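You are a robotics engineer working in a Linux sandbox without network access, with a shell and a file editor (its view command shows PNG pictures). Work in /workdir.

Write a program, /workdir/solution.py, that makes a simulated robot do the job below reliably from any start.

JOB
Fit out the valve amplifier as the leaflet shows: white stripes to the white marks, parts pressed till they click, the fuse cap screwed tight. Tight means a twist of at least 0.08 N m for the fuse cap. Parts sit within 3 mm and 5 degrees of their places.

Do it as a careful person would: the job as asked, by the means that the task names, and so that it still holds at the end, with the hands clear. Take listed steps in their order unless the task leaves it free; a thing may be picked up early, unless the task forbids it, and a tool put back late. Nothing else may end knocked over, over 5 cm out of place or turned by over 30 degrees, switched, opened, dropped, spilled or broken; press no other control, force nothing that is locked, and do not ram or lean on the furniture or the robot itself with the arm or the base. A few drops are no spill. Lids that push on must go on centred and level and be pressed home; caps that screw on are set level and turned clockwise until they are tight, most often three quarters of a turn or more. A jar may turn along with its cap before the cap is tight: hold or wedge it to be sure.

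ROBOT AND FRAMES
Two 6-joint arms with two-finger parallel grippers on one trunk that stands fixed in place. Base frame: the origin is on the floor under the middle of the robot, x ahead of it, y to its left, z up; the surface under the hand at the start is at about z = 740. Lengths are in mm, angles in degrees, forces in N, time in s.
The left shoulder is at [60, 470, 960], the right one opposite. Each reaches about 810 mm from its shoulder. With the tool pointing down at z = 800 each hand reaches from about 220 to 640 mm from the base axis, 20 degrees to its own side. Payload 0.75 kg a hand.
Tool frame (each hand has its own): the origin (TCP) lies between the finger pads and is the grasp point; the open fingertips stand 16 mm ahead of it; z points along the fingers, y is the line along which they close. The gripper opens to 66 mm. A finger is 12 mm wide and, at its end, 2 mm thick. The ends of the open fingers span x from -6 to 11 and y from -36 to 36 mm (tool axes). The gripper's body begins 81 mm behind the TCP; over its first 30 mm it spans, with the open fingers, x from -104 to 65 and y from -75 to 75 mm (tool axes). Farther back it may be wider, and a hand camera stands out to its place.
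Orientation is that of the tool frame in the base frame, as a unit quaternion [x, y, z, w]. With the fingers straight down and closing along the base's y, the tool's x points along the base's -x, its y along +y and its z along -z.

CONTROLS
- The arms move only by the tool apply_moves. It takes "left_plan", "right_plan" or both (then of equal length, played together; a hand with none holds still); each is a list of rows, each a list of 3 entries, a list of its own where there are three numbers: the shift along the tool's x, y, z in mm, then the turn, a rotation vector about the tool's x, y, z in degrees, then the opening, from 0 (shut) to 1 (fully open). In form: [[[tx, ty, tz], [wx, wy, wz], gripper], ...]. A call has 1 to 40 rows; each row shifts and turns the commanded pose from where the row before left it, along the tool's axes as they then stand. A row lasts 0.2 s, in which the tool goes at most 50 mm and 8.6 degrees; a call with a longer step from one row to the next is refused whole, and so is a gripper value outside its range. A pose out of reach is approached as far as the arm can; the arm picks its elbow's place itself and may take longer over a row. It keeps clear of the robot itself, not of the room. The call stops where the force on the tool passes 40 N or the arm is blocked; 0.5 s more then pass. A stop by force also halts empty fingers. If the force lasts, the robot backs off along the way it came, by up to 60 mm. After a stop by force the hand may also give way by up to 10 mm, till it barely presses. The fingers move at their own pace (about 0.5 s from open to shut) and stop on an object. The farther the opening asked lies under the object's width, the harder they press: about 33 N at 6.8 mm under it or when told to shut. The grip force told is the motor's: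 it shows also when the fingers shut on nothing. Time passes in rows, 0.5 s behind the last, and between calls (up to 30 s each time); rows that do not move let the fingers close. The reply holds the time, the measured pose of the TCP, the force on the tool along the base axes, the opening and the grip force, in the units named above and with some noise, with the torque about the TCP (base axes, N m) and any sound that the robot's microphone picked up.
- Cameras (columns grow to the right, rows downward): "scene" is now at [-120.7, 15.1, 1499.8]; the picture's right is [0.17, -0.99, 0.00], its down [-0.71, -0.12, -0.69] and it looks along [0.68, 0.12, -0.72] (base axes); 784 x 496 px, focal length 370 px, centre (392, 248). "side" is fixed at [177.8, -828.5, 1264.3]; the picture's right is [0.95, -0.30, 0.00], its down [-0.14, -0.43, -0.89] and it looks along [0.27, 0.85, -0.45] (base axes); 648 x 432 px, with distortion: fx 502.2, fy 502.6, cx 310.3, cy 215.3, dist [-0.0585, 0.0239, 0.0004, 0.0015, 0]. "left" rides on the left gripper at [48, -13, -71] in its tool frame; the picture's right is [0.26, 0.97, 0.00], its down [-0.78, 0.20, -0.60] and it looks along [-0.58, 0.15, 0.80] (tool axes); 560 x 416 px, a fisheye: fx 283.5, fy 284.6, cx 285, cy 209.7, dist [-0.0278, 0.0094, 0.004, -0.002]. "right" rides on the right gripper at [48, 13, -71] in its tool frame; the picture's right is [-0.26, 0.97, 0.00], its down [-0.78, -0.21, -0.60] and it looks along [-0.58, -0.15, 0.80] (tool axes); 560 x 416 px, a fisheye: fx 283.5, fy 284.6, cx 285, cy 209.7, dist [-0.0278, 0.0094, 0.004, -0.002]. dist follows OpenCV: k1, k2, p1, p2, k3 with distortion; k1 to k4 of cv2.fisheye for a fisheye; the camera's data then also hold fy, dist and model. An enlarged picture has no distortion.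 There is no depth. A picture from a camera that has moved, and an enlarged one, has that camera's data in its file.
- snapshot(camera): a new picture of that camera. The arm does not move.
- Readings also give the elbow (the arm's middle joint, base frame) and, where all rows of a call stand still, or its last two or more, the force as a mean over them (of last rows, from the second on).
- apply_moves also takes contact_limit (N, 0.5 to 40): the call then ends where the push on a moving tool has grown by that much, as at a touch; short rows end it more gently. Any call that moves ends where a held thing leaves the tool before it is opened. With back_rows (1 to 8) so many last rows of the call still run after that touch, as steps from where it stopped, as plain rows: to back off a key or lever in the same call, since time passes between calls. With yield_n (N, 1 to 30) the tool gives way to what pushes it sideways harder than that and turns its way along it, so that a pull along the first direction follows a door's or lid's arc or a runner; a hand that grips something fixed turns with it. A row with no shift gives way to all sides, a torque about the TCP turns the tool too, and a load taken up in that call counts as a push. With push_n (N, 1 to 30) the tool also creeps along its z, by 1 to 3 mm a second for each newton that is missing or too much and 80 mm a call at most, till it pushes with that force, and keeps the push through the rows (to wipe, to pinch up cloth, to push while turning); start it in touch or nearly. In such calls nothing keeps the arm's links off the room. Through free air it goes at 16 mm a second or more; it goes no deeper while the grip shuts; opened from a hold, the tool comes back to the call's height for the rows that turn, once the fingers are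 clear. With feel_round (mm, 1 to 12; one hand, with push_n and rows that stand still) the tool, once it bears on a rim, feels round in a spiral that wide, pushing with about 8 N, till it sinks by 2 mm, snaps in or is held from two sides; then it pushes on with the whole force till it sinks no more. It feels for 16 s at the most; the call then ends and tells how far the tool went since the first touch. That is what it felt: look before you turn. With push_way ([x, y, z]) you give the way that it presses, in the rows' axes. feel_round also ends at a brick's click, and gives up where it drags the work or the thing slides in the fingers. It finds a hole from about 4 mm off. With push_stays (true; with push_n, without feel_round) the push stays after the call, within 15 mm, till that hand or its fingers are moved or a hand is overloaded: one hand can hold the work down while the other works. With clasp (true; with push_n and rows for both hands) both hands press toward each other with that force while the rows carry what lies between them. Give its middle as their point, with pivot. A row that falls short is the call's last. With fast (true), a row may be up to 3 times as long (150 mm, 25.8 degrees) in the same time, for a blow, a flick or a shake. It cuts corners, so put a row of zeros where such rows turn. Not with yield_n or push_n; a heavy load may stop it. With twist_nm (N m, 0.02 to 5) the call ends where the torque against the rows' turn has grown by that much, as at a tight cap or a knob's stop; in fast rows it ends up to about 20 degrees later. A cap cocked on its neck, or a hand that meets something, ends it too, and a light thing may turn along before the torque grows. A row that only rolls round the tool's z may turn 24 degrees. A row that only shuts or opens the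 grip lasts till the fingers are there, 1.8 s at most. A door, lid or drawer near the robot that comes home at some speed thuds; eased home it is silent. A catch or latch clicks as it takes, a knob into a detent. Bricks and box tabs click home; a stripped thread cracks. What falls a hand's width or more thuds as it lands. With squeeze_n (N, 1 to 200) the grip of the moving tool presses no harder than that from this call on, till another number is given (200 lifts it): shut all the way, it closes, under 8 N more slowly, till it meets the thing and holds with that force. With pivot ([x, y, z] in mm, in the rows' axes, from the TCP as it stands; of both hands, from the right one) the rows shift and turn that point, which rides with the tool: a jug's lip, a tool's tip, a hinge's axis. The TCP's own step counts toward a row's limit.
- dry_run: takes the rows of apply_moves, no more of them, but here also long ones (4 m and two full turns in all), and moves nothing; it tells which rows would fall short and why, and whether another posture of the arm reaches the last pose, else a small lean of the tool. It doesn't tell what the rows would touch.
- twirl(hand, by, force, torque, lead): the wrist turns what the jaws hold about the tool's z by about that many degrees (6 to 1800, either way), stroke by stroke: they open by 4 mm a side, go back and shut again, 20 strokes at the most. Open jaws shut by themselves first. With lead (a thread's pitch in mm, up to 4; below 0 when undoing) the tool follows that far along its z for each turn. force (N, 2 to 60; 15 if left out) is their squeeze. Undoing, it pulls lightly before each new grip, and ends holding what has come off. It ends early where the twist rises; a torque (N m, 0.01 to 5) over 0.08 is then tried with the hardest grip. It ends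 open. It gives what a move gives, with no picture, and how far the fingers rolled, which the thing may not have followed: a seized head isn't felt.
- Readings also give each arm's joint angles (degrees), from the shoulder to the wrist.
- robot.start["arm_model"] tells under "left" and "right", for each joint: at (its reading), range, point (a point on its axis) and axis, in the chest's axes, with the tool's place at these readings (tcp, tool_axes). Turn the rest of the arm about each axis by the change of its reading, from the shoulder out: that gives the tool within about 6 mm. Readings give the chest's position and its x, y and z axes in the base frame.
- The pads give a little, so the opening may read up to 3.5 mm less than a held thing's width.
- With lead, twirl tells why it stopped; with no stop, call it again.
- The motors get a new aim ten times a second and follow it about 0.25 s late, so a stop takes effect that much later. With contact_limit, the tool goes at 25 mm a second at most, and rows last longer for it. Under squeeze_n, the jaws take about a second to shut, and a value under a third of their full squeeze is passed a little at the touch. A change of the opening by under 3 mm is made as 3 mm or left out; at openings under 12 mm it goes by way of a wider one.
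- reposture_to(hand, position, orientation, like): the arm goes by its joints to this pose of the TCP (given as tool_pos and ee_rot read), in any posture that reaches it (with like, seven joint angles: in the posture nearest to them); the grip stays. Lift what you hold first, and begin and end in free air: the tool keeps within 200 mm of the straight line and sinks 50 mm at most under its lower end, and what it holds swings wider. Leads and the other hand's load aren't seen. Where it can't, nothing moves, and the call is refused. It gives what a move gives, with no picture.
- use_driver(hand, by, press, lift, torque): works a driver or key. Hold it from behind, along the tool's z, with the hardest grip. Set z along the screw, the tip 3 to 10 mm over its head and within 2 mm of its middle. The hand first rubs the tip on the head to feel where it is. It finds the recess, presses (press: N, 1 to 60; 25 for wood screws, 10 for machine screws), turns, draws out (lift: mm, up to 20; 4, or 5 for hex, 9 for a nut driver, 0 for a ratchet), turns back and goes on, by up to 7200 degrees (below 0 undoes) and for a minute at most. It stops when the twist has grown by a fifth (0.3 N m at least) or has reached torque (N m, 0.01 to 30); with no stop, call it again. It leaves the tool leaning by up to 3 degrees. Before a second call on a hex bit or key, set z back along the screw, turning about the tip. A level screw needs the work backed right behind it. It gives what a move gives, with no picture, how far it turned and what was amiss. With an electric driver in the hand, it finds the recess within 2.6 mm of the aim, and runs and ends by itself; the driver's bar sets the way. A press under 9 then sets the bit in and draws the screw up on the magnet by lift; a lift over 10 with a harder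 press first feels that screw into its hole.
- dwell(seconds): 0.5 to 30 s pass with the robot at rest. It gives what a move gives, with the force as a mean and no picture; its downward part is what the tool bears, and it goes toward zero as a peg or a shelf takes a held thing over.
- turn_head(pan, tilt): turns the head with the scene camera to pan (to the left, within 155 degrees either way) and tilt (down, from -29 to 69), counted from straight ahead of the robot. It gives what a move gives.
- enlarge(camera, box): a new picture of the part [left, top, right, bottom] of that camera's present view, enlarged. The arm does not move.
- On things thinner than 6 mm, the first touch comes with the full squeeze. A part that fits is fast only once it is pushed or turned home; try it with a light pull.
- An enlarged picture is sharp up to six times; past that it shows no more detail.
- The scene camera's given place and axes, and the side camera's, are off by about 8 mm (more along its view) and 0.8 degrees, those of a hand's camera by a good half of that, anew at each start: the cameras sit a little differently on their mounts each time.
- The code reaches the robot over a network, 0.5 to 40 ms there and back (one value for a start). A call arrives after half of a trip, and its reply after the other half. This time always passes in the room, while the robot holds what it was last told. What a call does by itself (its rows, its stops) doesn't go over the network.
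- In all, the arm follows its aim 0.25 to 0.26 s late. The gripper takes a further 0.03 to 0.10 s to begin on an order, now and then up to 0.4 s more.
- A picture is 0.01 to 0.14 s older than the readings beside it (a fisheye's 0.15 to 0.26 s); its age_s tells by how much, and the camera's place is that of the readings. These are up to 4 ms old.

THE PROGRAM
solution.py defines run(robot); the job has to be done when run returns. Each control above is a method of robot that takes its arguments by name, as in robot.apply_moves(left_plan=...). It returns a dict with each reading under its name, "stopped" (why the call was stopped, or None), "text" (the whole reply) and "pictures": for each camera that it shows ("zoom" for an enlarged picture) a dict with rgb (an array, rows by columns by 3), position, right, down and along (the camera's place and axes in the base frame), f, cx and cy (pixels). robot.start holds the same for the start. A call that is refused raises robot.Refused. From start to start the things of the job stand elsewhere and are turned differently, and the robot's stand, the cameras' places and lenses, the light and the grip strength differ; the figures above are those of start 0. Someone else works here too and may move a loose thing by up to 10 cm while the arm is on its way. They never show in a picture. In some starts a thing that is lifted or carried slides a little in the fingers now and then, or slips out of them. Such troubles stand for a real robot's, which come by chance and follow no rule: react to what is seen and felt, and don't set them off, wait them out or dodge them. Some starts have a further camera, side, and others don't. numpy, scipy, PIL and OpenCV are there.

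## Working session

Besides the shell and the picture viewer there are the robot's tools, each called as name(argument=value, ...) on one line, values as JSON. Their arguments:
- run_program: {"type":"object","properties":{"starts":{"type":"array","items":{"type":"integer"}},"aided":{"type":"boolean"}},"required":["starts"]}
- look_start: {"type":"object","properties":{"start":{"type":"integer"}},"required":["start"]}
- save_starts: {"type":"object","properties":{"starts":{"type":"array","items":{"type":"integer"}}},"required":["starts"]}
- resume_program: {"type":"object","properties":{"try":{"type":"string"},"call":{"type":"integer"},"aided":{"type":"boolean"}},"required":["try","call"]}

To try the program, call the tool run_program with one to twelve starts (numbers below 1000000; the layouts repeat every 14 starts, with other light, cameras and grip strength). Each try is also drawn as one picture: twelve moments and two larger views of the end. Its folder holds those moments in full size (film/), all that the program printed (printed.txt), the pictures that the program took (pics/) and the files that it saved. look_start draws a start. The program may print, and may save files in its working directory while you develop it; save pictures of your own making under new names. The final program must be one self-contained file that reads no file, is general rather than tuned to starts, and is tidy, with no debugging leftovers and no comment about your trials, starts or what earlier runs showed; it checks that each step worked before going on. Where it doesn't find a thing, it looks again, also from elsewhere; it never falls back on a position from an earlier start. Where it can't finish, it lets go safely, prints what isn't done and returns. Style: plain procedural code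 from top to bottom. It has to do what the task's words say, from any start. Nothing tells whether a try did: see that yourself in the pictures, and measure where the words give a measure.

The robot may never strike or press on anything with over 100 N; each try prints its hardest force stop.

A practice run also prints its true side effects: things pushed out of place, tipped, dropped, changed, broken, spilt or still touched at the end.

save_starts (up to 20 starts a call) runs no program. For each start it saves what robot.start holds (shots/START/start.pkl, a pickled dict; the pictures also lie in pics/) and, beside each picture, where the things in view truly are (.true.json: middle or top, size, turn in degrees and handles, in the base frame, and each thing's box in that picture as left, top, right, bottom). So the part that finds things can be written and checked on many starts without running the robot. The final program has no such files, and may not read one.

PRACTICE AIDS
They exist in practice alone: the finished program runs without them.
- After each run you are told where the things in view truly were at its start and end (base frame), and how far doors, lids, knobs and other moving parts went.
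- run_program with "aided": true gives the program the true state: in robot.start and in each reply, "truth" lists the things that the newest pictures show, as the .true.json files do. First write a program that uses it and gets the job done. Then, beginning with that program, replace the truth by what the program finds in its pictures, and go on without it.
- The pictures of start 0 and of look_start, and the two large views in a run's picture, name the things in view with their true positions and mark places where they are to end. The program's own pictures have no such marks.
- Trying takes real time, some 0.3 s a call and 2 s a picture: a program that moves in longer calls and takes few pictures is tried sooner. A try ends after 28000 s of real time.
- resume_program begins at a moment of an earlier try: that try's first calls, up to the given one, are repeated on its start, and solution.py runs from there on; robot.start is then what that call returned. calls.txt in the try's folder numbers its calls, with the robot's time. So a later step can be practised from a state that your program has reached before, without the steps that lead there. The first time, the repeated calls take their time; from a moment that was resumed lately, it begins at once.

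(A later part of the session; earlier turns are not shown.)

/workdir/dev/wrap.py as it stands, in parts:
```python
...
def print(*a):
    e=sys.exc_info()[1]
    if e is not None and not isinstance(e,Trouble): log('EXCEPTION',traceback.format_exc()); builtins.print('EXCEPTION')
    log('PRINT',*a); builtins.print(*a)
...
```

```bash
cd /workdir; export OMP_NUM_THREADS=1; ls runs/037_start164/survey*; python - <<'E'
import cv2,glob,numpy as np
im=cv2.imread(sorted(glob.glob('/workdir/runs/037_start164/survey*'))[3]); print(im.shape)
cv2.imwrite('/workdir/view/a.png',im)
E
python dev/sv.py raw 037:164:40 037:158:40,48 w=400 c=3 >/dev/null; cp view/a.png view/b.png; python - <<'E'
import cv2,glob,numpy as np
im=cv2.imread(sorted(glob.glob('/workdir/runs/037_start164/survey*'))[3]); b=cv2.imread('/workdir/view/b.png')
im=im[:, 500:]; W=max(im.shape[1],b.shape[1]); M=np.zeros((im.shape[0]+b.shape[0],W,3),np.uint8); M[:im.shape[0],:im.shape[1]]=im; M[im.shape[0]:,:b.shape[1]]=b
cv2.imwrite('/workdir/view/a.png',M)
E
```

```text
runs/037_start164/survey0044.jpg
runs/037_start164/survey0076.jpg
runs/037_start164/survey0098.jpg
runs/037_start164/survey0116.jpg
runs/037_start164/survey0125.jpg
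runs/037_start164/survey0134.jpg
runs/037_start164/survey0143.jpg
runs/037_start164/survey0167.jpg
(853, 1520, 3)
```

View /workdir/view/a.png

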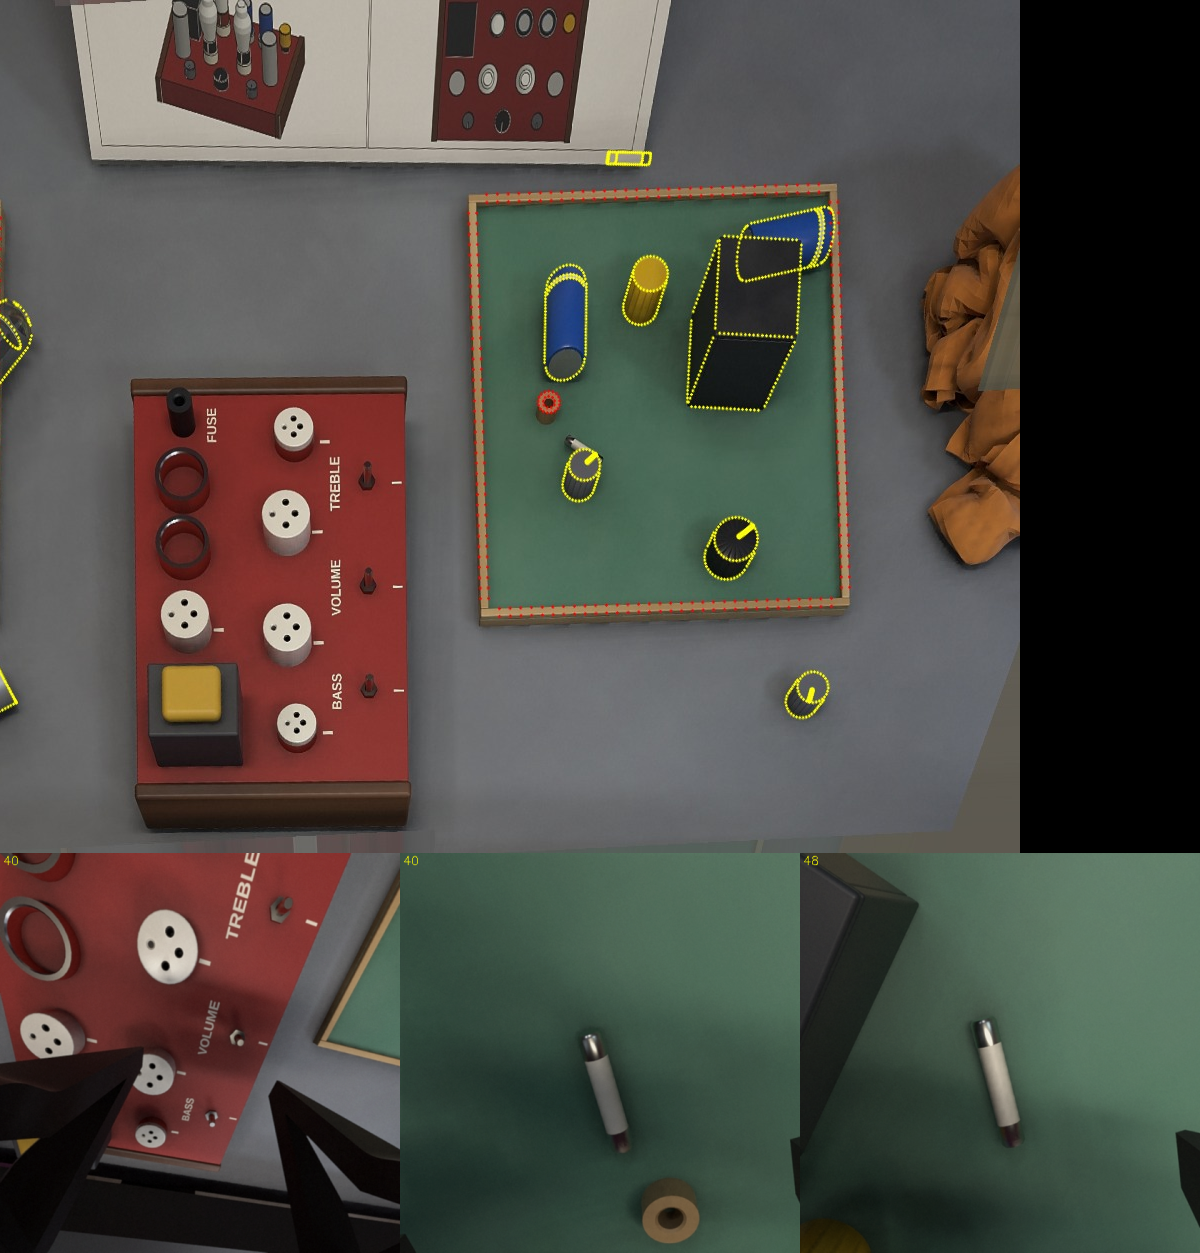

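```bash
cd /workdir; wc -l src/*.py; cat src/75_pick.py
```

```text
   186 src/10_geo.py
    78 src/15_arm.py
   228 src/20_fit.py
    61 src/30_models.py
   137 src/32_parts.py
    33 src/35_hand.py
   150 src/40_move.py
   100 src/45_look.py
   301 src/50_find.py
   128 src/55_room.py
   271 src/60_plan.py
   150 src/65_start.py
   101 src/70_slide.py
   406 src/75_pick.py
   243 src/80_fit.py
    98 src/90_run.py
  2671 total


# ---------------------------------------------------------------------------------------------
# Picking parts up, looking them over, passing them on and setting them down
# ---------------------------------------------------------------------------------------------
TURNS = np.arange(0, 360, 0.5)
CLEAR = 0.18
OTHER_WAY = {"lying": "lying", "standing": "inverted", "inverted": "standing"}


def part_view(camera, kind, T, border):
    return look(camera, ball(middle_of(kind, T), np.hypot(kind.radius, kind.height / 2) + border))


def stripe_signs(view, kind, T):
    """For each turn of a valve at T about its axis, how clearly the view shows its stripe there, or NaN where it
    doesn't show that side. The stripe is an even, pale bar; a gleam on the base fades towards its edges."""
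    out, side = (np.column_stack([sin(TURNS + a), -cos(TURNS + a), 0 * TURNS]) for a in (0, 90))
    (radius, _), (_, neck), *_ = kind.profile
    middles = np.array([(radius + 0.3) * out + z * Z for z in np.linspace(0.2, 0.8, 9) * neck])
    facing = (unit((carry(inv(T), view.camera[:3, 3]) - middles[4]) * [1, 1, 0]) * out).sum(1) > 0.5
    points = carry(T, middles + np.linspace(-3.1, 3.1, 7)[:, None, None, None] * side)
    light = np.log(sample(view.rgb, project(view, points)).min(-1) + 15)
    fading = np.ptp(light[2:5], axis=0) + np.maximum(light[[1, 5]] - light[[0, 6]], 0).mean(0)
    steps = light[2:5].min(0) - light[[1, 5]].mean(0) - fading
    covered = hidden(points[::3].reshape(-1, 3), view.camera[:3, 3], view.covers, 0.5).reshape(3, 9, -1).any(0)
    clarity = np.sort(np.where(covered | ~inside(view, project(view, points[3])), -9, steps), 0)[-3]
    return np.where(facing & (clarity > -9), np.maximum(clarity, 0), np.nan)


def pin_signs(view, kind, T):
    """For each turn of a valve at T about its axis, how clearly the view shows the gleam of its pins there."""
    holes, step = (SMALL_PINS, 0.3) if kind is SMALL else (LARGE_PINS, 0.345)
    pins = np.array([(x, y, -z * kind.pins) for x, y in holes for z in (0.2, 0.35, 0.5, 0.65)])
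    across = np.outer(np.arange(-6, 7) * step, unit(np.cross(Z, carry(inv(T), view.camera[:3, 3]))))
    points = carry(np.array([rz(turn) for turn in TURNS]), pins)[:, :, None] + across
    light = np.log(sample(view.rgb, project(view, carry(T, points))).mean(-1) + 15)
    ridge = light[..., 4:9] - np.maximum(light[..., :5], light[..., 8:])
    return np.clip(ridge.reshape(len(TURNS), 4, 4, 5).mean(2), -0.3, 0.6).mean(1).max(1)


def stripe_turn(signs):
    """The turn at which some views show the stripe, and in how many of them; if in none, where they saw least."""
    seen, signs = np.isfinite(signs), np.nan_to_num(signs)
    near = maximum_filter1d(signs, 21, mode="wrap")
    if near.max() < CLEAR:
        return TURNS[gaussian_filter1d(seen.any(0) + 0.01 * seen.sum(0), 20, mode="wrap").argmin()], 0
    best = np.argmax((near * (near >= CLEAR)).sum(0) + 0.01 * signs.sum(0))
    weights = np.maximum(signs - 0.5 * near, 0).sum(0)[(np.arange(-20, 21) + best) % len(TURNS)]
    return TURNS[best] + np.linspace(-10, 10, 41) @ weights / weights.sum(), (near[:, best] >= CLEAR).sum()


def fuse_in_stand(view, T):
    """The fuse as it fits the view in its stand near T, which shows better than the fuse does."""
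    _, _, outer, inner, height = FUSE_STAND[0]
    edges = stand_edges(0, 0, outer, inner, height, 1.5)
    T = fit([view], lambda eye: edges, T, freedom(T, (6, 6, 1.5), (0, 0, 0)), 5).pose
    view.covers += placed(T, [drum(inner, 0, height - 2)])
    fuse = matched(view, FUSE, "standing", T, 0, 0.4, 0.3)
    fuse.score += 0.45 * (fuse.edges > 0.25)
    return fuse


def close_matches(view, part):
    """The part as it fits a close view about where it was: as it lay, the other way round and, if a knob, turned."""
    kind, T = part.kind, part.pose
    if kind is FUSE and part.stance == "standing" and near_stand(FUSE, T):
        return [fuse_in_stand(view, shift(*T[:2, 3], MAT))]
    rise, found = 7 if on_deck(kind, T) else 3, []
    for stance, T in ((part.stance, T), (OTHER_WAY[part.stance], flipped(kind, T))):
        if stance in sum(STANCES[kind], []):
            found.append(matched(view, kind, stance, T, 5, 6, rise))
            turns = range(10, 360, 10) if kind in KNOBS and stance == "standing" else ()
            found += [matched(view, kind, stance, pose @ rz(turn), 0, 1, 1) for pose in [found[-1].pose] for turn in turns]
    return found


def cap_is_reversed(view, T):
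    """Whether the end of the cap that the view shows belies the pose T: its foot is hollow, its top evenly lit."""
    eye = carry(inv(T), view.camera[:3, 3])
    end = CAP.height * (eye[2] > CAP.height / 2)
    rim, middle = (np.log(sample(view.rgb, project(view, carry(T, ring_points(r, end, 24))))[:, :2].mean(-1) + 10)
                   for r in (11.2, 7.5))
    hollow = np.percentile(np.abs(rim - middle), 60) > 0.12 + 0.25 * abs(unit(eye - end * Z)[2])
    return hollow == (end > 0)


def look_closely(hand, part):
    """Measure a loose part's pose with the hand's camera. If it doesn't show clearly where it was, look round
    there, then also from higher up. Tell whether it was in place."""
    kind, middle = part.kind, middle_of(part.kind, part.pose)
    others = [other for other in world.loose if other is not part]
    close = part_view(hand, kind, part.pose, 30)
    close.covers += chassis_solids() + bodies(others)
    found = close_matches(close, part)
    for higher in (False, True):
        if any(map(is_clear, found)):
            break
        view = look_down(hand, middle, 160, 240) if higher else look(hand, ball(middle, 120))
        plan = view and plan_view([view], middle[:2] - 160, middle[:2] + 160, others)
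        for other in likeliest(candidates(plan, kind, sum(STANCES[kind], []), 6), [kind], others) if plan else ():
            other.score *= 0.85
            found.append(other)
    best = max(found, key=lambda guess: guess.edges * guess.score)
    if best.score < 0.25:
        world.loose.remove(part)
        world.refuted.append(part)
        raise Trouble(f"the {kind.name} is not where it was")
    swing = angle(best.pose[:3, 2], part.pose[:3, 2])
    in_place = norm(middle_of(kind, best.pose) - middle) < 12 and min(swing, 180 - swing) < 20
    part.stance, part.pose = best.stance, best.pose
    if kind is CAP and in_place and cap_is_reversed(close, part.pose):
        part.stance, part.pose = OTHER_WAY[part.stance], flipped(kind, part.pose)
    return in_place


def load_seen(hand, views):
    """The load's pose in the hand as some views show it, and the score of that. A knob may have turned in the hand."""
    load, T = arms[hand].load, tool(hand)
    twists = freedom(T @ shift(*PAD), (3, 0.5, 3), (0.8, 5, 0.8))
    found = fit(views, load.kind.outline, T @ load.pose, twists, 4)
    if load.kind in KNOBS and found.support > 16:
        twists = np.vstack([twists, freedom(found.pose, (0, 0, 0), (0, 0, 4))])
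        turns = {turn: fit(views, load.kind.outline, found.pose @ rz(turn), twists, 0) for turn in range(-72, 73, 6)}
        found = turns[max(turns, key=lambda turn: turns[turn].support * turns[turn].score * (1 - abs(turn) / 400))]
    return inv(T) @ found.pose, found.score


def differs(kind, A, B, slide, swing):
    return norm(middle_of(kind, A) - middle_of(kind, B)) > slide or angle(A[:3, 2], B[:3, 2]) > swing


def lies_as_it_did(hand):
    """Measure the load anew with its hand's camera; tell whether that shows it much as before."""
    check_hold(hand)
    load = arms[hand].load
    view = part_view(hand, load.kind, tool(hand) @ load.pose, 12)
    pose, score = load_seen(hand, [view])
    same = score > load.score - 0.15 and not differs(load.kind, pose, load.pose, 6, 8)
    load.pose, load.score, load.view = pose if score > 0.25 else load.pose, score, view
    return same


def between_pads(kind, pose):
    """A part's pose in the hand, brought into line with the pads."""
    middle = pose[:3, 3] + pose[:3, 2] * ((PAD - pose[:3, 3]) @ pose[:3, 2])
    if kind is COVER:
        square = np.cross(pose[:3, 0], Y * np.sign(pose[1, 0]))
    else:
        square = np.cross(pose[:3, 2], pose[:3, 2] * [1, 0, 1])
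    return shift(*middle * [1, 0, 1]) @ turned(np.degrees(square)) @ shift(*-middle) @ pose


def close_on(hand, kind, T, width):
    """Shut the fingers on the part at T; it is then the hand's load."""
    if not max(width - 6, 1) < grip(hand, 0) < width + 2.5:
        return False
    pose = between_pads(kind, inv(tool(hand)) @ T)
    arms[hand].load = Record(kind=kind, pose=pose, width=arms[hand].width, tries=0, score=0)
    return True


def approach(hand, T):
    """A posture from which the hand's camera sees the place of a grasp at T."""
    for back, up in ((65, 0), (45, 25), (25, 40), (40, 0), (25, 0)):
        q = posture(hand, shift(z=up) @ T @ shift(z=-back), 2)
        if np.abs(q - posture(hand, T, 0)).max() < 60:
            return q
    raise Trouble("a place is out of reach")


def pick_up(parts, choose):
    """Pick up the part that is easiest to get; choose(hand, part) tells the ways of doing so."""
    option = best_pick(parts, choose)
    if not option:
        raise Trouble(f"there is no grasp on the {parts[0].kind.name}")
    hand, part = option.hand, option.part
    park(OTHER[hand])
    for _ in range(4):
        arms[hand].opening = OPENING
        travel(hand, approach(hand, part.pose @ option.hold), 2)
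        in_place = look_closely(hand, part)
        option = best_pick([part], lambda taker, _: choose(hand, part) if taker == hand else [])
        if not option:
            raise Trouble(f"there is no grasp on the {part.kind.name}")
        goal = part.pose @ option.hold
        step = inv(tool(hand)) @ goal
        if in_place and np.abs(posture(hand, goal) - joints(hand)).max() < 45 and norm(turn_of(step)) < 25 and norm(step[:3, 3]) < 95:
            break
    else:
        travel(hand, approach(hand, goal))
    arms[hand].opening = option.opening
    straight(hand, goal @ shift(z=-24))
    straight(hand, goal, 5)
    settle_at(hand, goal, PAD, 1, 3)
    world.loose.remove(part)
    map_room()
    held = close_on(hand, part.kind, part.pose, option.width)
    if not held or part.kind is FUSE:
        world.refuted.append(part)
    if not held:
        grip(hand, option.opening)
        straight(hand, goal @ shift(z=-24))
        raise Trouble(f"the grasp on the {part.kind.name} missed")
    straight(hand, shift(z=30) @ goal, 6)
    check_hold(hand)
    return option


def check_hold(hand):
    if arms[hand].width < arms[hand].load.width - 6 or arms[hand].width < 1:
        name, arms[hand].load = arms[hand].load.kind.name, None
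        raise Trouble(f"the {name} slipped out of the hand")


def show(hand, point, facing):
    """Hold a point of the load up with a direction of it (both in the tool's frame) towards the scene camera;
    tell the view and the load's pose in it, if the arm can do that."""
    eye, arm = state.head[:3, 3], arms[hand]
    places = [(x, -SIDE[hand] * y, z) for x in (260, 360) for y in (90, 220) for z in (1000, 1100)]
    poses = np.array([along(place, eye - place, Z) @ rz(spin) for place in np.array(places) for spin in range(0, 360, 15)])
    poses = poses @ inv(along(point, facing, np.roll(facing, 1) + 0.1))
    q = posture(hand, poses)
    cost = strain(q) + np.nan_to_num(np.abs(q - joints(hand)).max(1)) / 40 + norm(poses[:, :3, 3] - eye, axis=1) / 150
    other = arm_solids(OTHER[hand], joints(OTHER[hand]), OPENING)
    for i in np.argsort(cost)[:min(40, np.isfinite(cost).sum())]:
        points = arm_points(hand, q[i], arm.width, arm.load)
        if (clearance(points[None])[0] >= 20 and gap(points, other) > 40 and points[:-len(FOREARM_POINTS), 0].min() > 80
                and not hidden(ball(carry(poses[i], point), 20), eye, forearm_solids(hand, q[i]) + other).any()):
            travel(hand, q[i], 2)
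            T = tool(hand) @ arm.load.pose
            view = part_view("scene", arm.load.kind, T, 18)
            found = fit([view], arm.load.kind.outline, T, freedom(frame(carry(T, Z * 20)), (3, 3, 3), (1.5, 1.5, 1.5)), 4)
            return Record(view=view, pose=found.pose, score=found.score)
    return None


def show_side(hand, side):
    load = arms[hand].load
    return show(hand, carry(load.pose, 10 * Z), load.pose[:3, :3] @ (sin(side), -cos(side), -0.2))


def find_stripe(hand, sides, needed, shown=(), signs=()):
    """Show the scene camera sides of the held valve till so many views show its stripe; if none does, go by its pins."""
    load, sides, shown = arms[hand].load, list(sides), list(shown)
    signs = [np.full(len(TURNS), np.nan), *signs, *(stripe_signs(s.view, load.kind, s.pose) for s in shown)]
    turn, views = stripe_turn(signs)
    while sides and views < needed:
        side = min(sides, key=lambda side: abs(wrap(side - turn)))
        sides.remove(side)
        new = (not views or abs(wrap(side - turn)) < 70) and show_side(hand, side)
        if new:
            shown.append(new)
            signs.append(stripe_signs(new.view, load.kind, new.pose))
            turn, views = stripe_turn(signs)
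    if not views and shown:
        turn = TURNS[sum(pin_signs(s.view, load.kind, s.pose) for s in shown).argmax()]
    load.pose = load.pose @ rz(turn)


def find_load(hand):
    """Find the load anew with the scene camera: it may have swung between the pads or lie the other way round."""
    load, pad = arms[hand].load, tool(hand) @ shift(*PAD)
    view = look("scene", ball(pad[:3, 3], load.kind.height))
    guesses = [pad @ ry(swing) @ shift(*-PAD) @ load.pose for swing in range(0, 360, 12)]
    found = [fit([view], load.kind.outline, T, freedom(pad, (6, 3, 6), (1.5, 5, 1.5)), 3)
             for T in guesses + [tool(hand) @ flipped(load.kind, load.pose)]]
    best = max(found, key=lambda f: f.support * (1 - 0.25 / max(f.score, 0.01)))
    load.pose = between_pads(load.kind, inv(tool(hand)) @ best.pose)


def end_is_closed(view, T):
    """Whether the upper end of the screen at T is evenly lit, as the inside of a tube is not."""
    points = carry(T, np.vstack([ring_points(r, SCREEN.height, 24) for r in (3, 6, 9, 12, 14)]))
    light = np.log(sample(view.rgb, project(view, points)).mean(-1) + 10)
    return np.ptp(np.percentile(light, (5, 95))) < 0.3


def find_closed_end(hand, ahead):
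    """Show the scene camera either end of the held screen, from the side that is ahead of the fingers."""
    load = arms[hand].load
    for slant in (0.7, 0.7, 0.3, 0.3):
        shown = show(hand, carry(load.pose, Z * SCREEN.height), unit(load.pose[:3, 2] + slant * ahead))
        if not shown or not end_is_closed(shown.view, shown.pose):
            load.pose = flipped(SCREEN, load.pose)
        if shown:
            return
    raise Trouble("the screen can't be shown to the camera")


def look_over(hand):
    """Find out just how a long part lies in the hand that picked it up."""
    load = arms[hand].load
    for _ in range(2):
        lies_as_it_did(hand)
        signs = [stripe_signs(load.view, load.kind, tool(hand) @ load.pose)] if load.kind.pins else []
        ahead = unit(Z - load.pose[:3, 2] * load.pose[2, 2])
        sides = list(heading(ahead @ load.pose[:3, :3]) + np.array([45, 135, 0, 180, 90]))
        shown = None
        while sides and not shown:
            shown = show_side(hand, sides.pop(0))
        if not shown or shown.score > 0.47:
            break
        find_load(hand)
    if load.kind.pins:
        find_stripe(hand, sides, 1, [shown] * bool(shown), signs)
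    if load.kind is SCREEN:
        find_closed_end(hand, ahead)


def hand_over(giver, plan):
    """Pass the load, which is at the meeting place, to the other hand."""
    taker, load = OTHER[giver], arms[giver].load
    T = tool(giver) @ load.pose
    arms[taker].opening = plan.opening
    travel(taker, posture(taker, T @ shift(z=55) @ plan.hold, 0), 2)
    check_hold(giver)
    T = tool(giver) @ load.pose
    found = fit([part_view(taker, load.kind, T, 15)], load.kind.outline, T,
                freedom(T @ shift(z=load.kind.height / 2), (3, 3, 2), (1.5, 1.5, 0)), 4)
    T = found.pose if found.score > 0.25 else T
    straight(taker, T @ plan.hold, 6)
    settle_at(taker, T @ plan.hold, PAD, 1, 3)
    try:
        taken = close_on(taker, load.kind, T, plan.width)
    except Trouble:         # the call ends where the taker's fingers pull the part out of the giver's
        taken = close_on(taker, load.kind, T, plan.width)
    if not taken:
        grip(taker, plan.opening)
        straight(taker, T @ shift(z=55) @ plan.hold)
        raise Trouble(f"the {load.kind.name} was not taken over")
    arms[giver].load = None
    grip(giver, load.width + 14)
    straight(giver, tool(giver) @ shift(z=-60), 12, 0)
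    park(giver)


def pass_on(giver, job):
    """Pass the load into a grasp with which the other hand can fit it; tell whether there was a way."""
    for _ in range(3):
        if job.kind in LONG:
            look_over(giver)
        plan = plan_handover(giver, job)
        if not plan:
            return False
        travel(giver, posture(giver, plan.pose), 2)
        if lies_as_it_did(giver):
            break
    hand_over(giver, plan)
    return True


def set_down(hand, job=None, keep_off=()):
    """Set the load down clear of some solids, and if for a job, where it is easy to take for that."""
    load = arms[hand].load
    tilt = angle(load.pose[:3, 2], -Z)
    stance = "lying" if load.kind in LONG + [FUSE] or 60 < tilt < 135 else "standing" if tilt < 90 else "inverted"
    rest = best_rest(hand, stance, job, keep_off)
    goal = rest @ inv(load.pose)
    travel(hand, posture(hand, shift(z=25) @ goal, 0))
    straight(hand, shift(z=3) @ goal, 6)
    straight(hand, shift(z=-1.2) @ goal, 2)
    arms[hand].load = None
    world.loose.append(Record(kind=load.kind, stance=stance, pose=rest, edges=0, score=1))
    grip(hand, load.width + 13)
    withdraw(hand)
    map_room()
    if stance == "lying" and rest[2, 2] > 0.1:
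        survey()


def roll_aside(part, way):
    """Push a lying part sideways with shut fingertips."""
    hand = min(HANDS, key=lambda hand: best_push(hand, part, way)[1])
    park(OTHER[hand])
    arms[hand].opening = OPENING
    travel(hand, approach(hand, best_push(hand, part, way)[0]), 2)
    in_place = look_closely(hand, part)
    start, cost = best_push(hand, part, way)
    if in_place and cost < 30:
        grip(hand, 0, 8)
        travel(hand, posture(hand, shift(z=25) @ start, 0))
        straight(hand, start, 5)
        settle_at(hand, start, TIP, 1, 3)
        straight(hand, shift(*way + 3 * unit(way)) @ start, 1.5)
        withdraw(hand)
        survey()


def make_room(parts, choose):
    """If it is hard to pick up any of the parts, move a neighbour away, or roll one of them clear."""
    option = best_pick(parts, choose)
    cost = option.cost if option else 45
    distance = lambda other: min(norm(other.pose[:3, 3] - part.pose[:3, 3]) for part in parts)
    for other in sorted(world.loose, key=distance) if cost > 12 else ():
        if other.kind not in (FUSE, parts[0].kind) and distance(other) < 220:
            freed = best_pick(parts, choose, other)
            if freed and freed.cost < cost - 5 and best_pick([other], picks_to_move):
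                hand = pick_up([other], picks_to_move).hand
                return set_down(hand, keep_off=[drum(170, TABLE, DECK, freed.part.pose[:2, 3])])
    for part, distance in itertools.product(parts, (12, -12, 24, -24)) if cost > 20 else ():
        way = distance * unit(np.cross(Z, part.pose[:3, 2]))
        rolled = Record(**{**vars(part), "pose": shift(*way) @ part.pose})
        freed = part.stance == "lying" and best_pick([rolled], choose, part)
        if freed and freed.cost < cost - 6 and min(best_push(hand, part, way)[1] for hand in HANDS) < 20:
            return roll_aside(part, way)
```

```bash
cd /workdir; cat src/80_fit.py src/90_run.py
```

```text
# ---------------------------------------------------------------------------------------------
# Fitting parts
# ---------------------------------------------------------------------------------------------
FEELING = np.vstack([np.zeros((3, 3)), ring_points(1, 0, 4)[[0, 2, 1, 3]], ring_points(1.8, 0, 5)])
TRIES = 3
TIGHT = 0.14        # N m


def loose(kind):
    """The loose parts of a kind; one that has fallen on the chassis comes first."""
    if not any(part.kind is kind for part in world.loose):
        search(kind)
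    parts = [part for part in world.loose if part.kind is kind]
    return [part for part in parts if on_deck(kind, part.pose)] or parts


def take(job):
    """Get a part into a hand that can fit it: directly, by way of the other hand, or after setting it down anew."""
    seats = {hand: seat_grasps(hand, job) for hand in HANDS}
    for detour in (7, 14, 22, 30):
        def choose(hand, part):
            if not upright(part):
                return picks_across(hand, part)
            moves = picks_to_move(hand, part) if job.kind is not FUSE else []
            for option in moves:
                option.cost += seats[hand][1].min(initial=5) + detour
            return picks_to_fit(hand, part, seats[hand]) + moves

        make_room(loose(job.kind), choose)
        option = pick_up(loose(job.kind), choose)
        passed = not upright(option.part) and pass_on(option.hand, job)
        hand = OTHER[option.hand] if passed else option.hand
        if option.fits or passed and job.kind in LONG + [FUSE]:
            return hand
        set_down(hand, job)
    raise Trouble(f"no hand can fit the {job.kind.name}")


def seat_view(camera, job):
    """A view of the chassis round a job's seat."""
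    around = np.clip(job.pose[:3, 3] * [1, 1, 0] + ring_points(110, 0, 8), (-150, -100, 0), (150, 100, 0))
    return chassis_view(camera, world.chassis, np.vstack([around, ball(carry(job.pose, Z * (job.rims[0] + 30)), 25)]))


def chassis_fit(view, job):
    loads = [solid for hand, arm in arms.items() if arm.load for solid in placed(tool(hand), solids_of(arm.load))]
    return fit([Record(**{**vars(view), "covers": view.covers + loads})], chassis_outline, world.chassis,
               freedom(world.chassis @ job.pose, (4, 4, 3), (1, 1, 1)), 4)


def chassis_seen(hand, job):
    """The chassis' pose as a hand's camera shows it round a job's seat."""
    found = chassis_fit(seat_view(hand, job), job)
    if found.score < 0.4:
        raise Trouble("the chassis is not where it was")
    return found.pose


def views_of_load(hand, job):
    """The chassis' pose, and views of the load over it from the hand and from the head that agree on that pose."""
    check_hold(hand)
    chassis, load = chassis_seen(hand, job), arms[hand].load
    views = [part_view(hand, load.kind, tool(hand) @ load.pose, 10), seat_view("scene", job)]
    found = chassis_fit(views[1], job)
    views[1].camera = chassis @ inv(found.pose) @ views[1].camera
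    for view in views:
        view.covers += placed(chassis, CHASSIS_SOLIDS + bodies(world.fitted))
    return chassis, views[:1 + (found.score > 0.4)]


def line_up(hand, job):
    """Bring the load over its seat, and tell the seat's pose on the chassis, turned as suits the arm."""
    load = arms[hand].load
    if job.kind.pins:
        find_stripe(hand, np.arange(-157.5, 180, 45), 2)
    spins = np.array([rz(spin) for spin in SPINS.get(job.kind, [0])])
    cost = seat_costs(hand, job, spins @ inv(load.pose))
    if not np.isfinite(cost.min()):
        load.tries = TRIES
        raise Trouble(f"the seat of the {job.kind.name} is out of reach")
    place = job.pose @ spins[cost.argmin()]
    park(OTHER[hand])
    travel(hand, posture(hand, world.chassis @ place @ shift(z=job.rims[0] + 16) @ inv(load.pose), 0), 2)
    return place


def height_over(hand, seat):
    return (inv(seat) @ tool(hand) @ arms[hand].load.pose)[2, 3]


def bear_down(hand, seat, height, force=0):
    """Move the load down its seat's axis to a height, pressing with a force on top of that."""
    load = arms[hand].load
    path = line(hand, seat @ shift(z=height_over(hand, seat)) @ inv(load.pose), seat @ shift(z=height) @ inv(load.pose), 2)
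    pushes = [jacobian(hand, q, load.pose[:3, 3])[:, :3] @ (-force * seat[:3, 2]) for q in path]
    play({hand: rows_along(hand, path, pushes)})
    return height_over(hand, seat)


def sinks_past(hand, seat, rim):
    """Lower the load gently along the seat's axis; tell whether it goes past the height of a rim."""
    load = arms[hand].load
    above = seat @ shift(z=rim + 3.5) @ inv(load.pose)
    straight(hand, above, 5)
    settle_at(hand, above, load.pose[:3, 3], 0.5, 4)
    return any(bear_down(hand, seat, rim - 3.5, force) < rim - 2 for force in (0, 2, 4))


def pass_rim(hand, job, place, rim):
    """Get the load past a rim, measuring it anew after each miss; tell the seat's pose."""
    load = arms[hand].load
    for offset in FEELING:
        chassis, views = views_of_load(hand, job)
        pose, score = load_seen(hand, views)
        if score < 0.25:
            raise Trouble(f"the {load.kind.name} is not to be seen in the hand")
        shifted, load.pose = differs(load.kind, pose, load.pose, 12, 10), pose
        if shifted:
            raise Trouble(f"the {load.kind.name} has shifted in the hand")
        seat = chassis @ place @ shift(*offset)
        if sinks_past(hand, seat, rim):
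            chassis, views = views_of_load(hand, job)
            pose, score = load_seen(hand, views)
            miss = inv(chassis @ place) @ tool(hand) @ pose
            if score > 0.25 and norm(miss[:2, 3]) < 4 and miss[2, 3] < rim and angle(miss[:3, 2], Z) < 12:
                return seat @ rz(-heading(miss[:3, 0]) * (load.kind in KNOBS))
        straight(hand, seat @ shift(z=rim + 12) @ inv(load.pose), 4, 2)
    raise Trouble(f"the {load.kind.name} does not go into its seat")


def press_home(hand, job, seat, forces):
    """Press the load into its seat, harder and harder, till it clicks or, if it has no click, is down."""
    height = bear_down(hand, seat, job.stop - 2)
    for force in forces:
        if "snap" in state.heard or height < job.stop + (-6 if job.clicks else 1):
            break
        height = bear_down(hand, seat, max(height - 5, job.stop - 4), force)
    bear_down(hand, seat, height - 0.5, 5 * job.clicks)


def press_on_top(job):
    """Press a part that stands in its seat home with shut fingertips."""
    rows, holds = grasps([job.kind.height], range(-36, 37, 6), range(0, 360, 15), [TIP[2]])
    poses = world.chassis @ job.pose @ shift(z=8) @ holds
    best = {hand: best_pose(hand, poses, (rows[:, 1] / 12) ** 2, 0, [lifted(35), lifted(-10)]) for hand in HANDS}
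    hand = min(HANDS, key=lambda hand: best[hand][1])
    if best[hand][1] > 40:
        raise Trouble(f"the top of the {job.kind.name} is out of reach")
    park(OTHER[hand])
    grip(hand, 0)
    travel(hand, posture(hand, shift(z=35) @ poses[best[hand][0]], 0), 2)
    seat, hold = chassis_seen(hand, job) @ job.pose, holds[best[hand][0]]
    straight(hand, seat @ shift(z=job.stop + 10) @ hold, 6)
    settle_at(hand, seat @ shift(z=job.stop + 10) @ hold, TIP)
    arms[hand].load = Record(pose=inv(hold))
    try:
        press_home(hand, job, seat, (8, 14, 20, 25, 29) if job.clicks else (5,))
    finally:
        arms[hand].load = None
    withdraw(hand)
    return hand


def seat_error(camera, job):
    """How far above its seat the camera shows a fitted part; infinite if it doesn't show it there."""
    T = world.chassis @ job.pose @ shift(z=job.stop)
    view = part_view(camera, job.kind, T, 45)
    view.covers += placed(world.chassis, CHASSIS_SOLIDS + [solid for other in world.fitted if other is not job
                                                           for solid in solids_of(other)])
    found = fit([view], job.kind.outline, T, freedom(T, (1.5, 1.5, 4), (1, 1, 0)), 4)
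    return (inv(T) @ found.pose)[2, 3] if found.score > 0.3 else np.inf


def seat_part(hand, job):
    """Put the load into its seat, press it in and let go."""
    load = arms[hand].load
    load.tries += 1
    place = line_up(hand, job)
    state.heard = ""
    for rim in job.rims:
        seat = pass_rim(hand, job, place, rim)
    world.fitted.append(job)
    try:
        press_home(hand, job, seat, (5, 10, 15, 20, 25) if job.clicks else (4,))
    finally:
        arms[hand].load = None
        map_room()
    grip(hand, load.width + 10)
    withdraw(hand)


def fit_part(job):
    """Fit a part and make sure that it is home: by its click, or if it has none, by the look of it."""
    hand = next((hand for hand in HANDS if arms[hand].load), None)
    if job not in world.fitted:
        hand = hand or take(job)
        seat_part(hand, job)
    for _ in range(3):
        if job.clicks and "snap" in state.heard:
            return
        error = seat_error(hand, job) if hand else np.inf
        if error > 3.5:
            park(*HANDS)
            error = min(error, seat_error("scene", job))
        if error < 3.5 and not job.clicks:
            return
        if error > 10:
            world.fitted.remove(job)
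            raise Trouble(f"the {job.kind.name} is not in its seat")
        hand = press_on_top(job)
    raise Trouble(f"the {job.kind.name} does not go home")


def tighten(job):
    """Screw the cap down, stroke by stroke, till two strokes running end at a twist that makes it tight."""
    holds = np.array([job.pose @ shift(z=19) @ rz(-turn) @ DOWN @ shift(*-PAD) for turn in np.arange(0, 360, 7.5)])
    hand = min(HANDS, key=lambda hand: np.median(strain(posture(hand, world.chassis @ holds))))

    def stroke(chassis):
        path = posture(hand, chassis @ holds, 0)
        path = np.roll(path, -np.nan_to_num(np.abs(path[:, 5] + 146 * SIDE[hand]), nan=360).argmin(), 0)[:40]
        if np.isnan(path).any():
            raise Trouble("the fuse cap is out of reach")
        return path

    park(OTHER[hand])
    arms[hand].opening = 40
    travel(hand, stroke(shift(z=40) @ world.chassis)[0], 2)
    path, stops = stroke(chassis_seen(hand, job)), 0
    start = forward(hand, path[0])
    straight(hand, start, 6)
    for _ in range(8):
        follow({hand: paced(hand, [joints(hand), path[0]], spin=8.2)})
        settle_at(hand, start, PAD, 1, 3)
        if grip(hand, 0, 28) < 2 * CAP.radius - 6:
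            raise Trouble("the fuse cap is not on its holder")
        stops = stops + 1 if play({hand: rows_along(hand, path[1:])}, twist_nm=TIGHT) else 0
        grip(hand, 38)
        if stops == 2:
            return withdraw(hand)
    raise Trouble("the fuse cap does not get tight")


# ---------------------------------------------------------------------------------------------
# The job, in the leaflet's order: the part, its place, the height of its foot when it is home
# and the heights above that at which it has to pass a rim.
# ---------------------------------------------------------------------------------------------
STEPS = ([(COVER, TRANSFORMER, 0, (51, 40)), (FUSE, FUSE_HOLDER, 0, (20,)), (CAP, FUSE_HOLDER, 12, (20,))]
         + [(CAPACITOR, place, 0, (12,)) for place in CLAMPS]
         + [(SMALL, socket[:2], 12.7, (10,)) for socket in SOCKETS[:2]] + [(BROWN, SOCKETS[4][:2], 17, (14,))]
         + [(SCREEN, socket[:2], 0, (69, 13)) for socket in SOCKETS[:2]]
         + [(LARGE, socket[:2], 17, (14,)) for socket in SOCKETS[2:4]]
         + [(kind, SHAFTS[i], 3, (13,)) for kind, i in ((BLACK_KNOB, 1), (GREY_KNOB, 0), (GREY_KNOB, 2))])
JOBS = [Record(kind=kind, pose=shift(*place, z), rims=rims, stop=6 * (kind is CAP), clicks=kind not in (COVER, FUSE, CAP))
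        for kind, place, z, rims in STEPS]


def get_bearings():
    for attempt in range(3):
        try:
            calibrate()
            return survey()
        except Exception as trouble:
            print(f"Trouble: {trouble}.")
            follow({hand: paced(hand, [joints(hand), HOME[hand]]) for hand in HANDS})
    raise Trouble("the chassis and its trays are not to be seen")


def clear_the_way(goal):
    """Move the parts that the chassis would push along."""
    stand, way = (hull(np.vstack([carry(T, FOOTPRINT + z * Z) for T in poses for z in (50, -50)]))
                  for poses in ([world.chassis], [world.chassis, goal]))
    for part in list(world.loose):
        points = carry(part.pose, part.kind.points)
        if gap(points, [way]) < min(8, gap(points, [stand]) - 4) and best_pick([part], picks_to_move):
            set_down(pick_up([part], picks_to_move).hand, keep_off=[way])


def draw_up(tolerance):
    """Bring the chassis to where the hands can work on it, if it is farther off than that."""
    goal = chassis_goal()
    if way_to_go(world.chassis, goal) > tolerance:
        clear_hands()
        clear_the_way(goal)
        slide_chassis(goal)
        survey()


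def clear_hands(keep=False):
    """Take the hands off whatever they are at and park them; they may keep a part that is ready to be fitted."""
    for hand, arm in arms.items():
        if not arm.load or arm.width < max(arm.load.width - 6, 1):
            arm.load = None
            grip(hand, arm.width + 12)
    for hand, arm in sorted(arms.items(), key=lambda item: item[1].load is not None):
        for _ in range(3):
            if clearance(arm_points(hand, joints(hand), arm.width, arm.load)[None])[0] < 12:
                withdraw(hand, 35)
        if arm.load and not (keep and 0 < arm.load.tries < TRIES):
            set_down(hand)
        park(hand)


def persist(step, *arguments):
    """Do a step; after a trouble, clear the hands, look everything over and try again."""
    for attempt in range(8):
        try:
            if attempt:
                clear_hands(keep=True)
                moved = check_chassis()
                survey()
                if moved > 30 and step is not draw_up:
                    draw_up(60)
            return step(*arguments)
        except Exception as trouble:
            print(f"Trouble: {trouble}.")
    raise Trouble("a step failed again and again")


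def run(robot):
    undone = [f"the {job.kind.name} is not fitted" for job in JOBS]
    undone.insert(3, "the fuse cap is not screwed tight")
    try:
        begin(robot)
        get_bearings()
        persist(draw_up, 30)
        for job in JOBS:
            for step in [fit_part] + [tighten] * (job.kind is CAP):
                persist(step, job)
                undone.pop(0)
    except Exception as trouble:
        print(f"Giving up: {trouble}.")
    for _ in range(3):
        try:
            clear_hands()
            break
        except Exception as trouble:
            print(f"Trouble: {trouble}.")
    print("Not done: " + "; ".join(undone) + "." if undone else "The amplifier is fitted out.")
```

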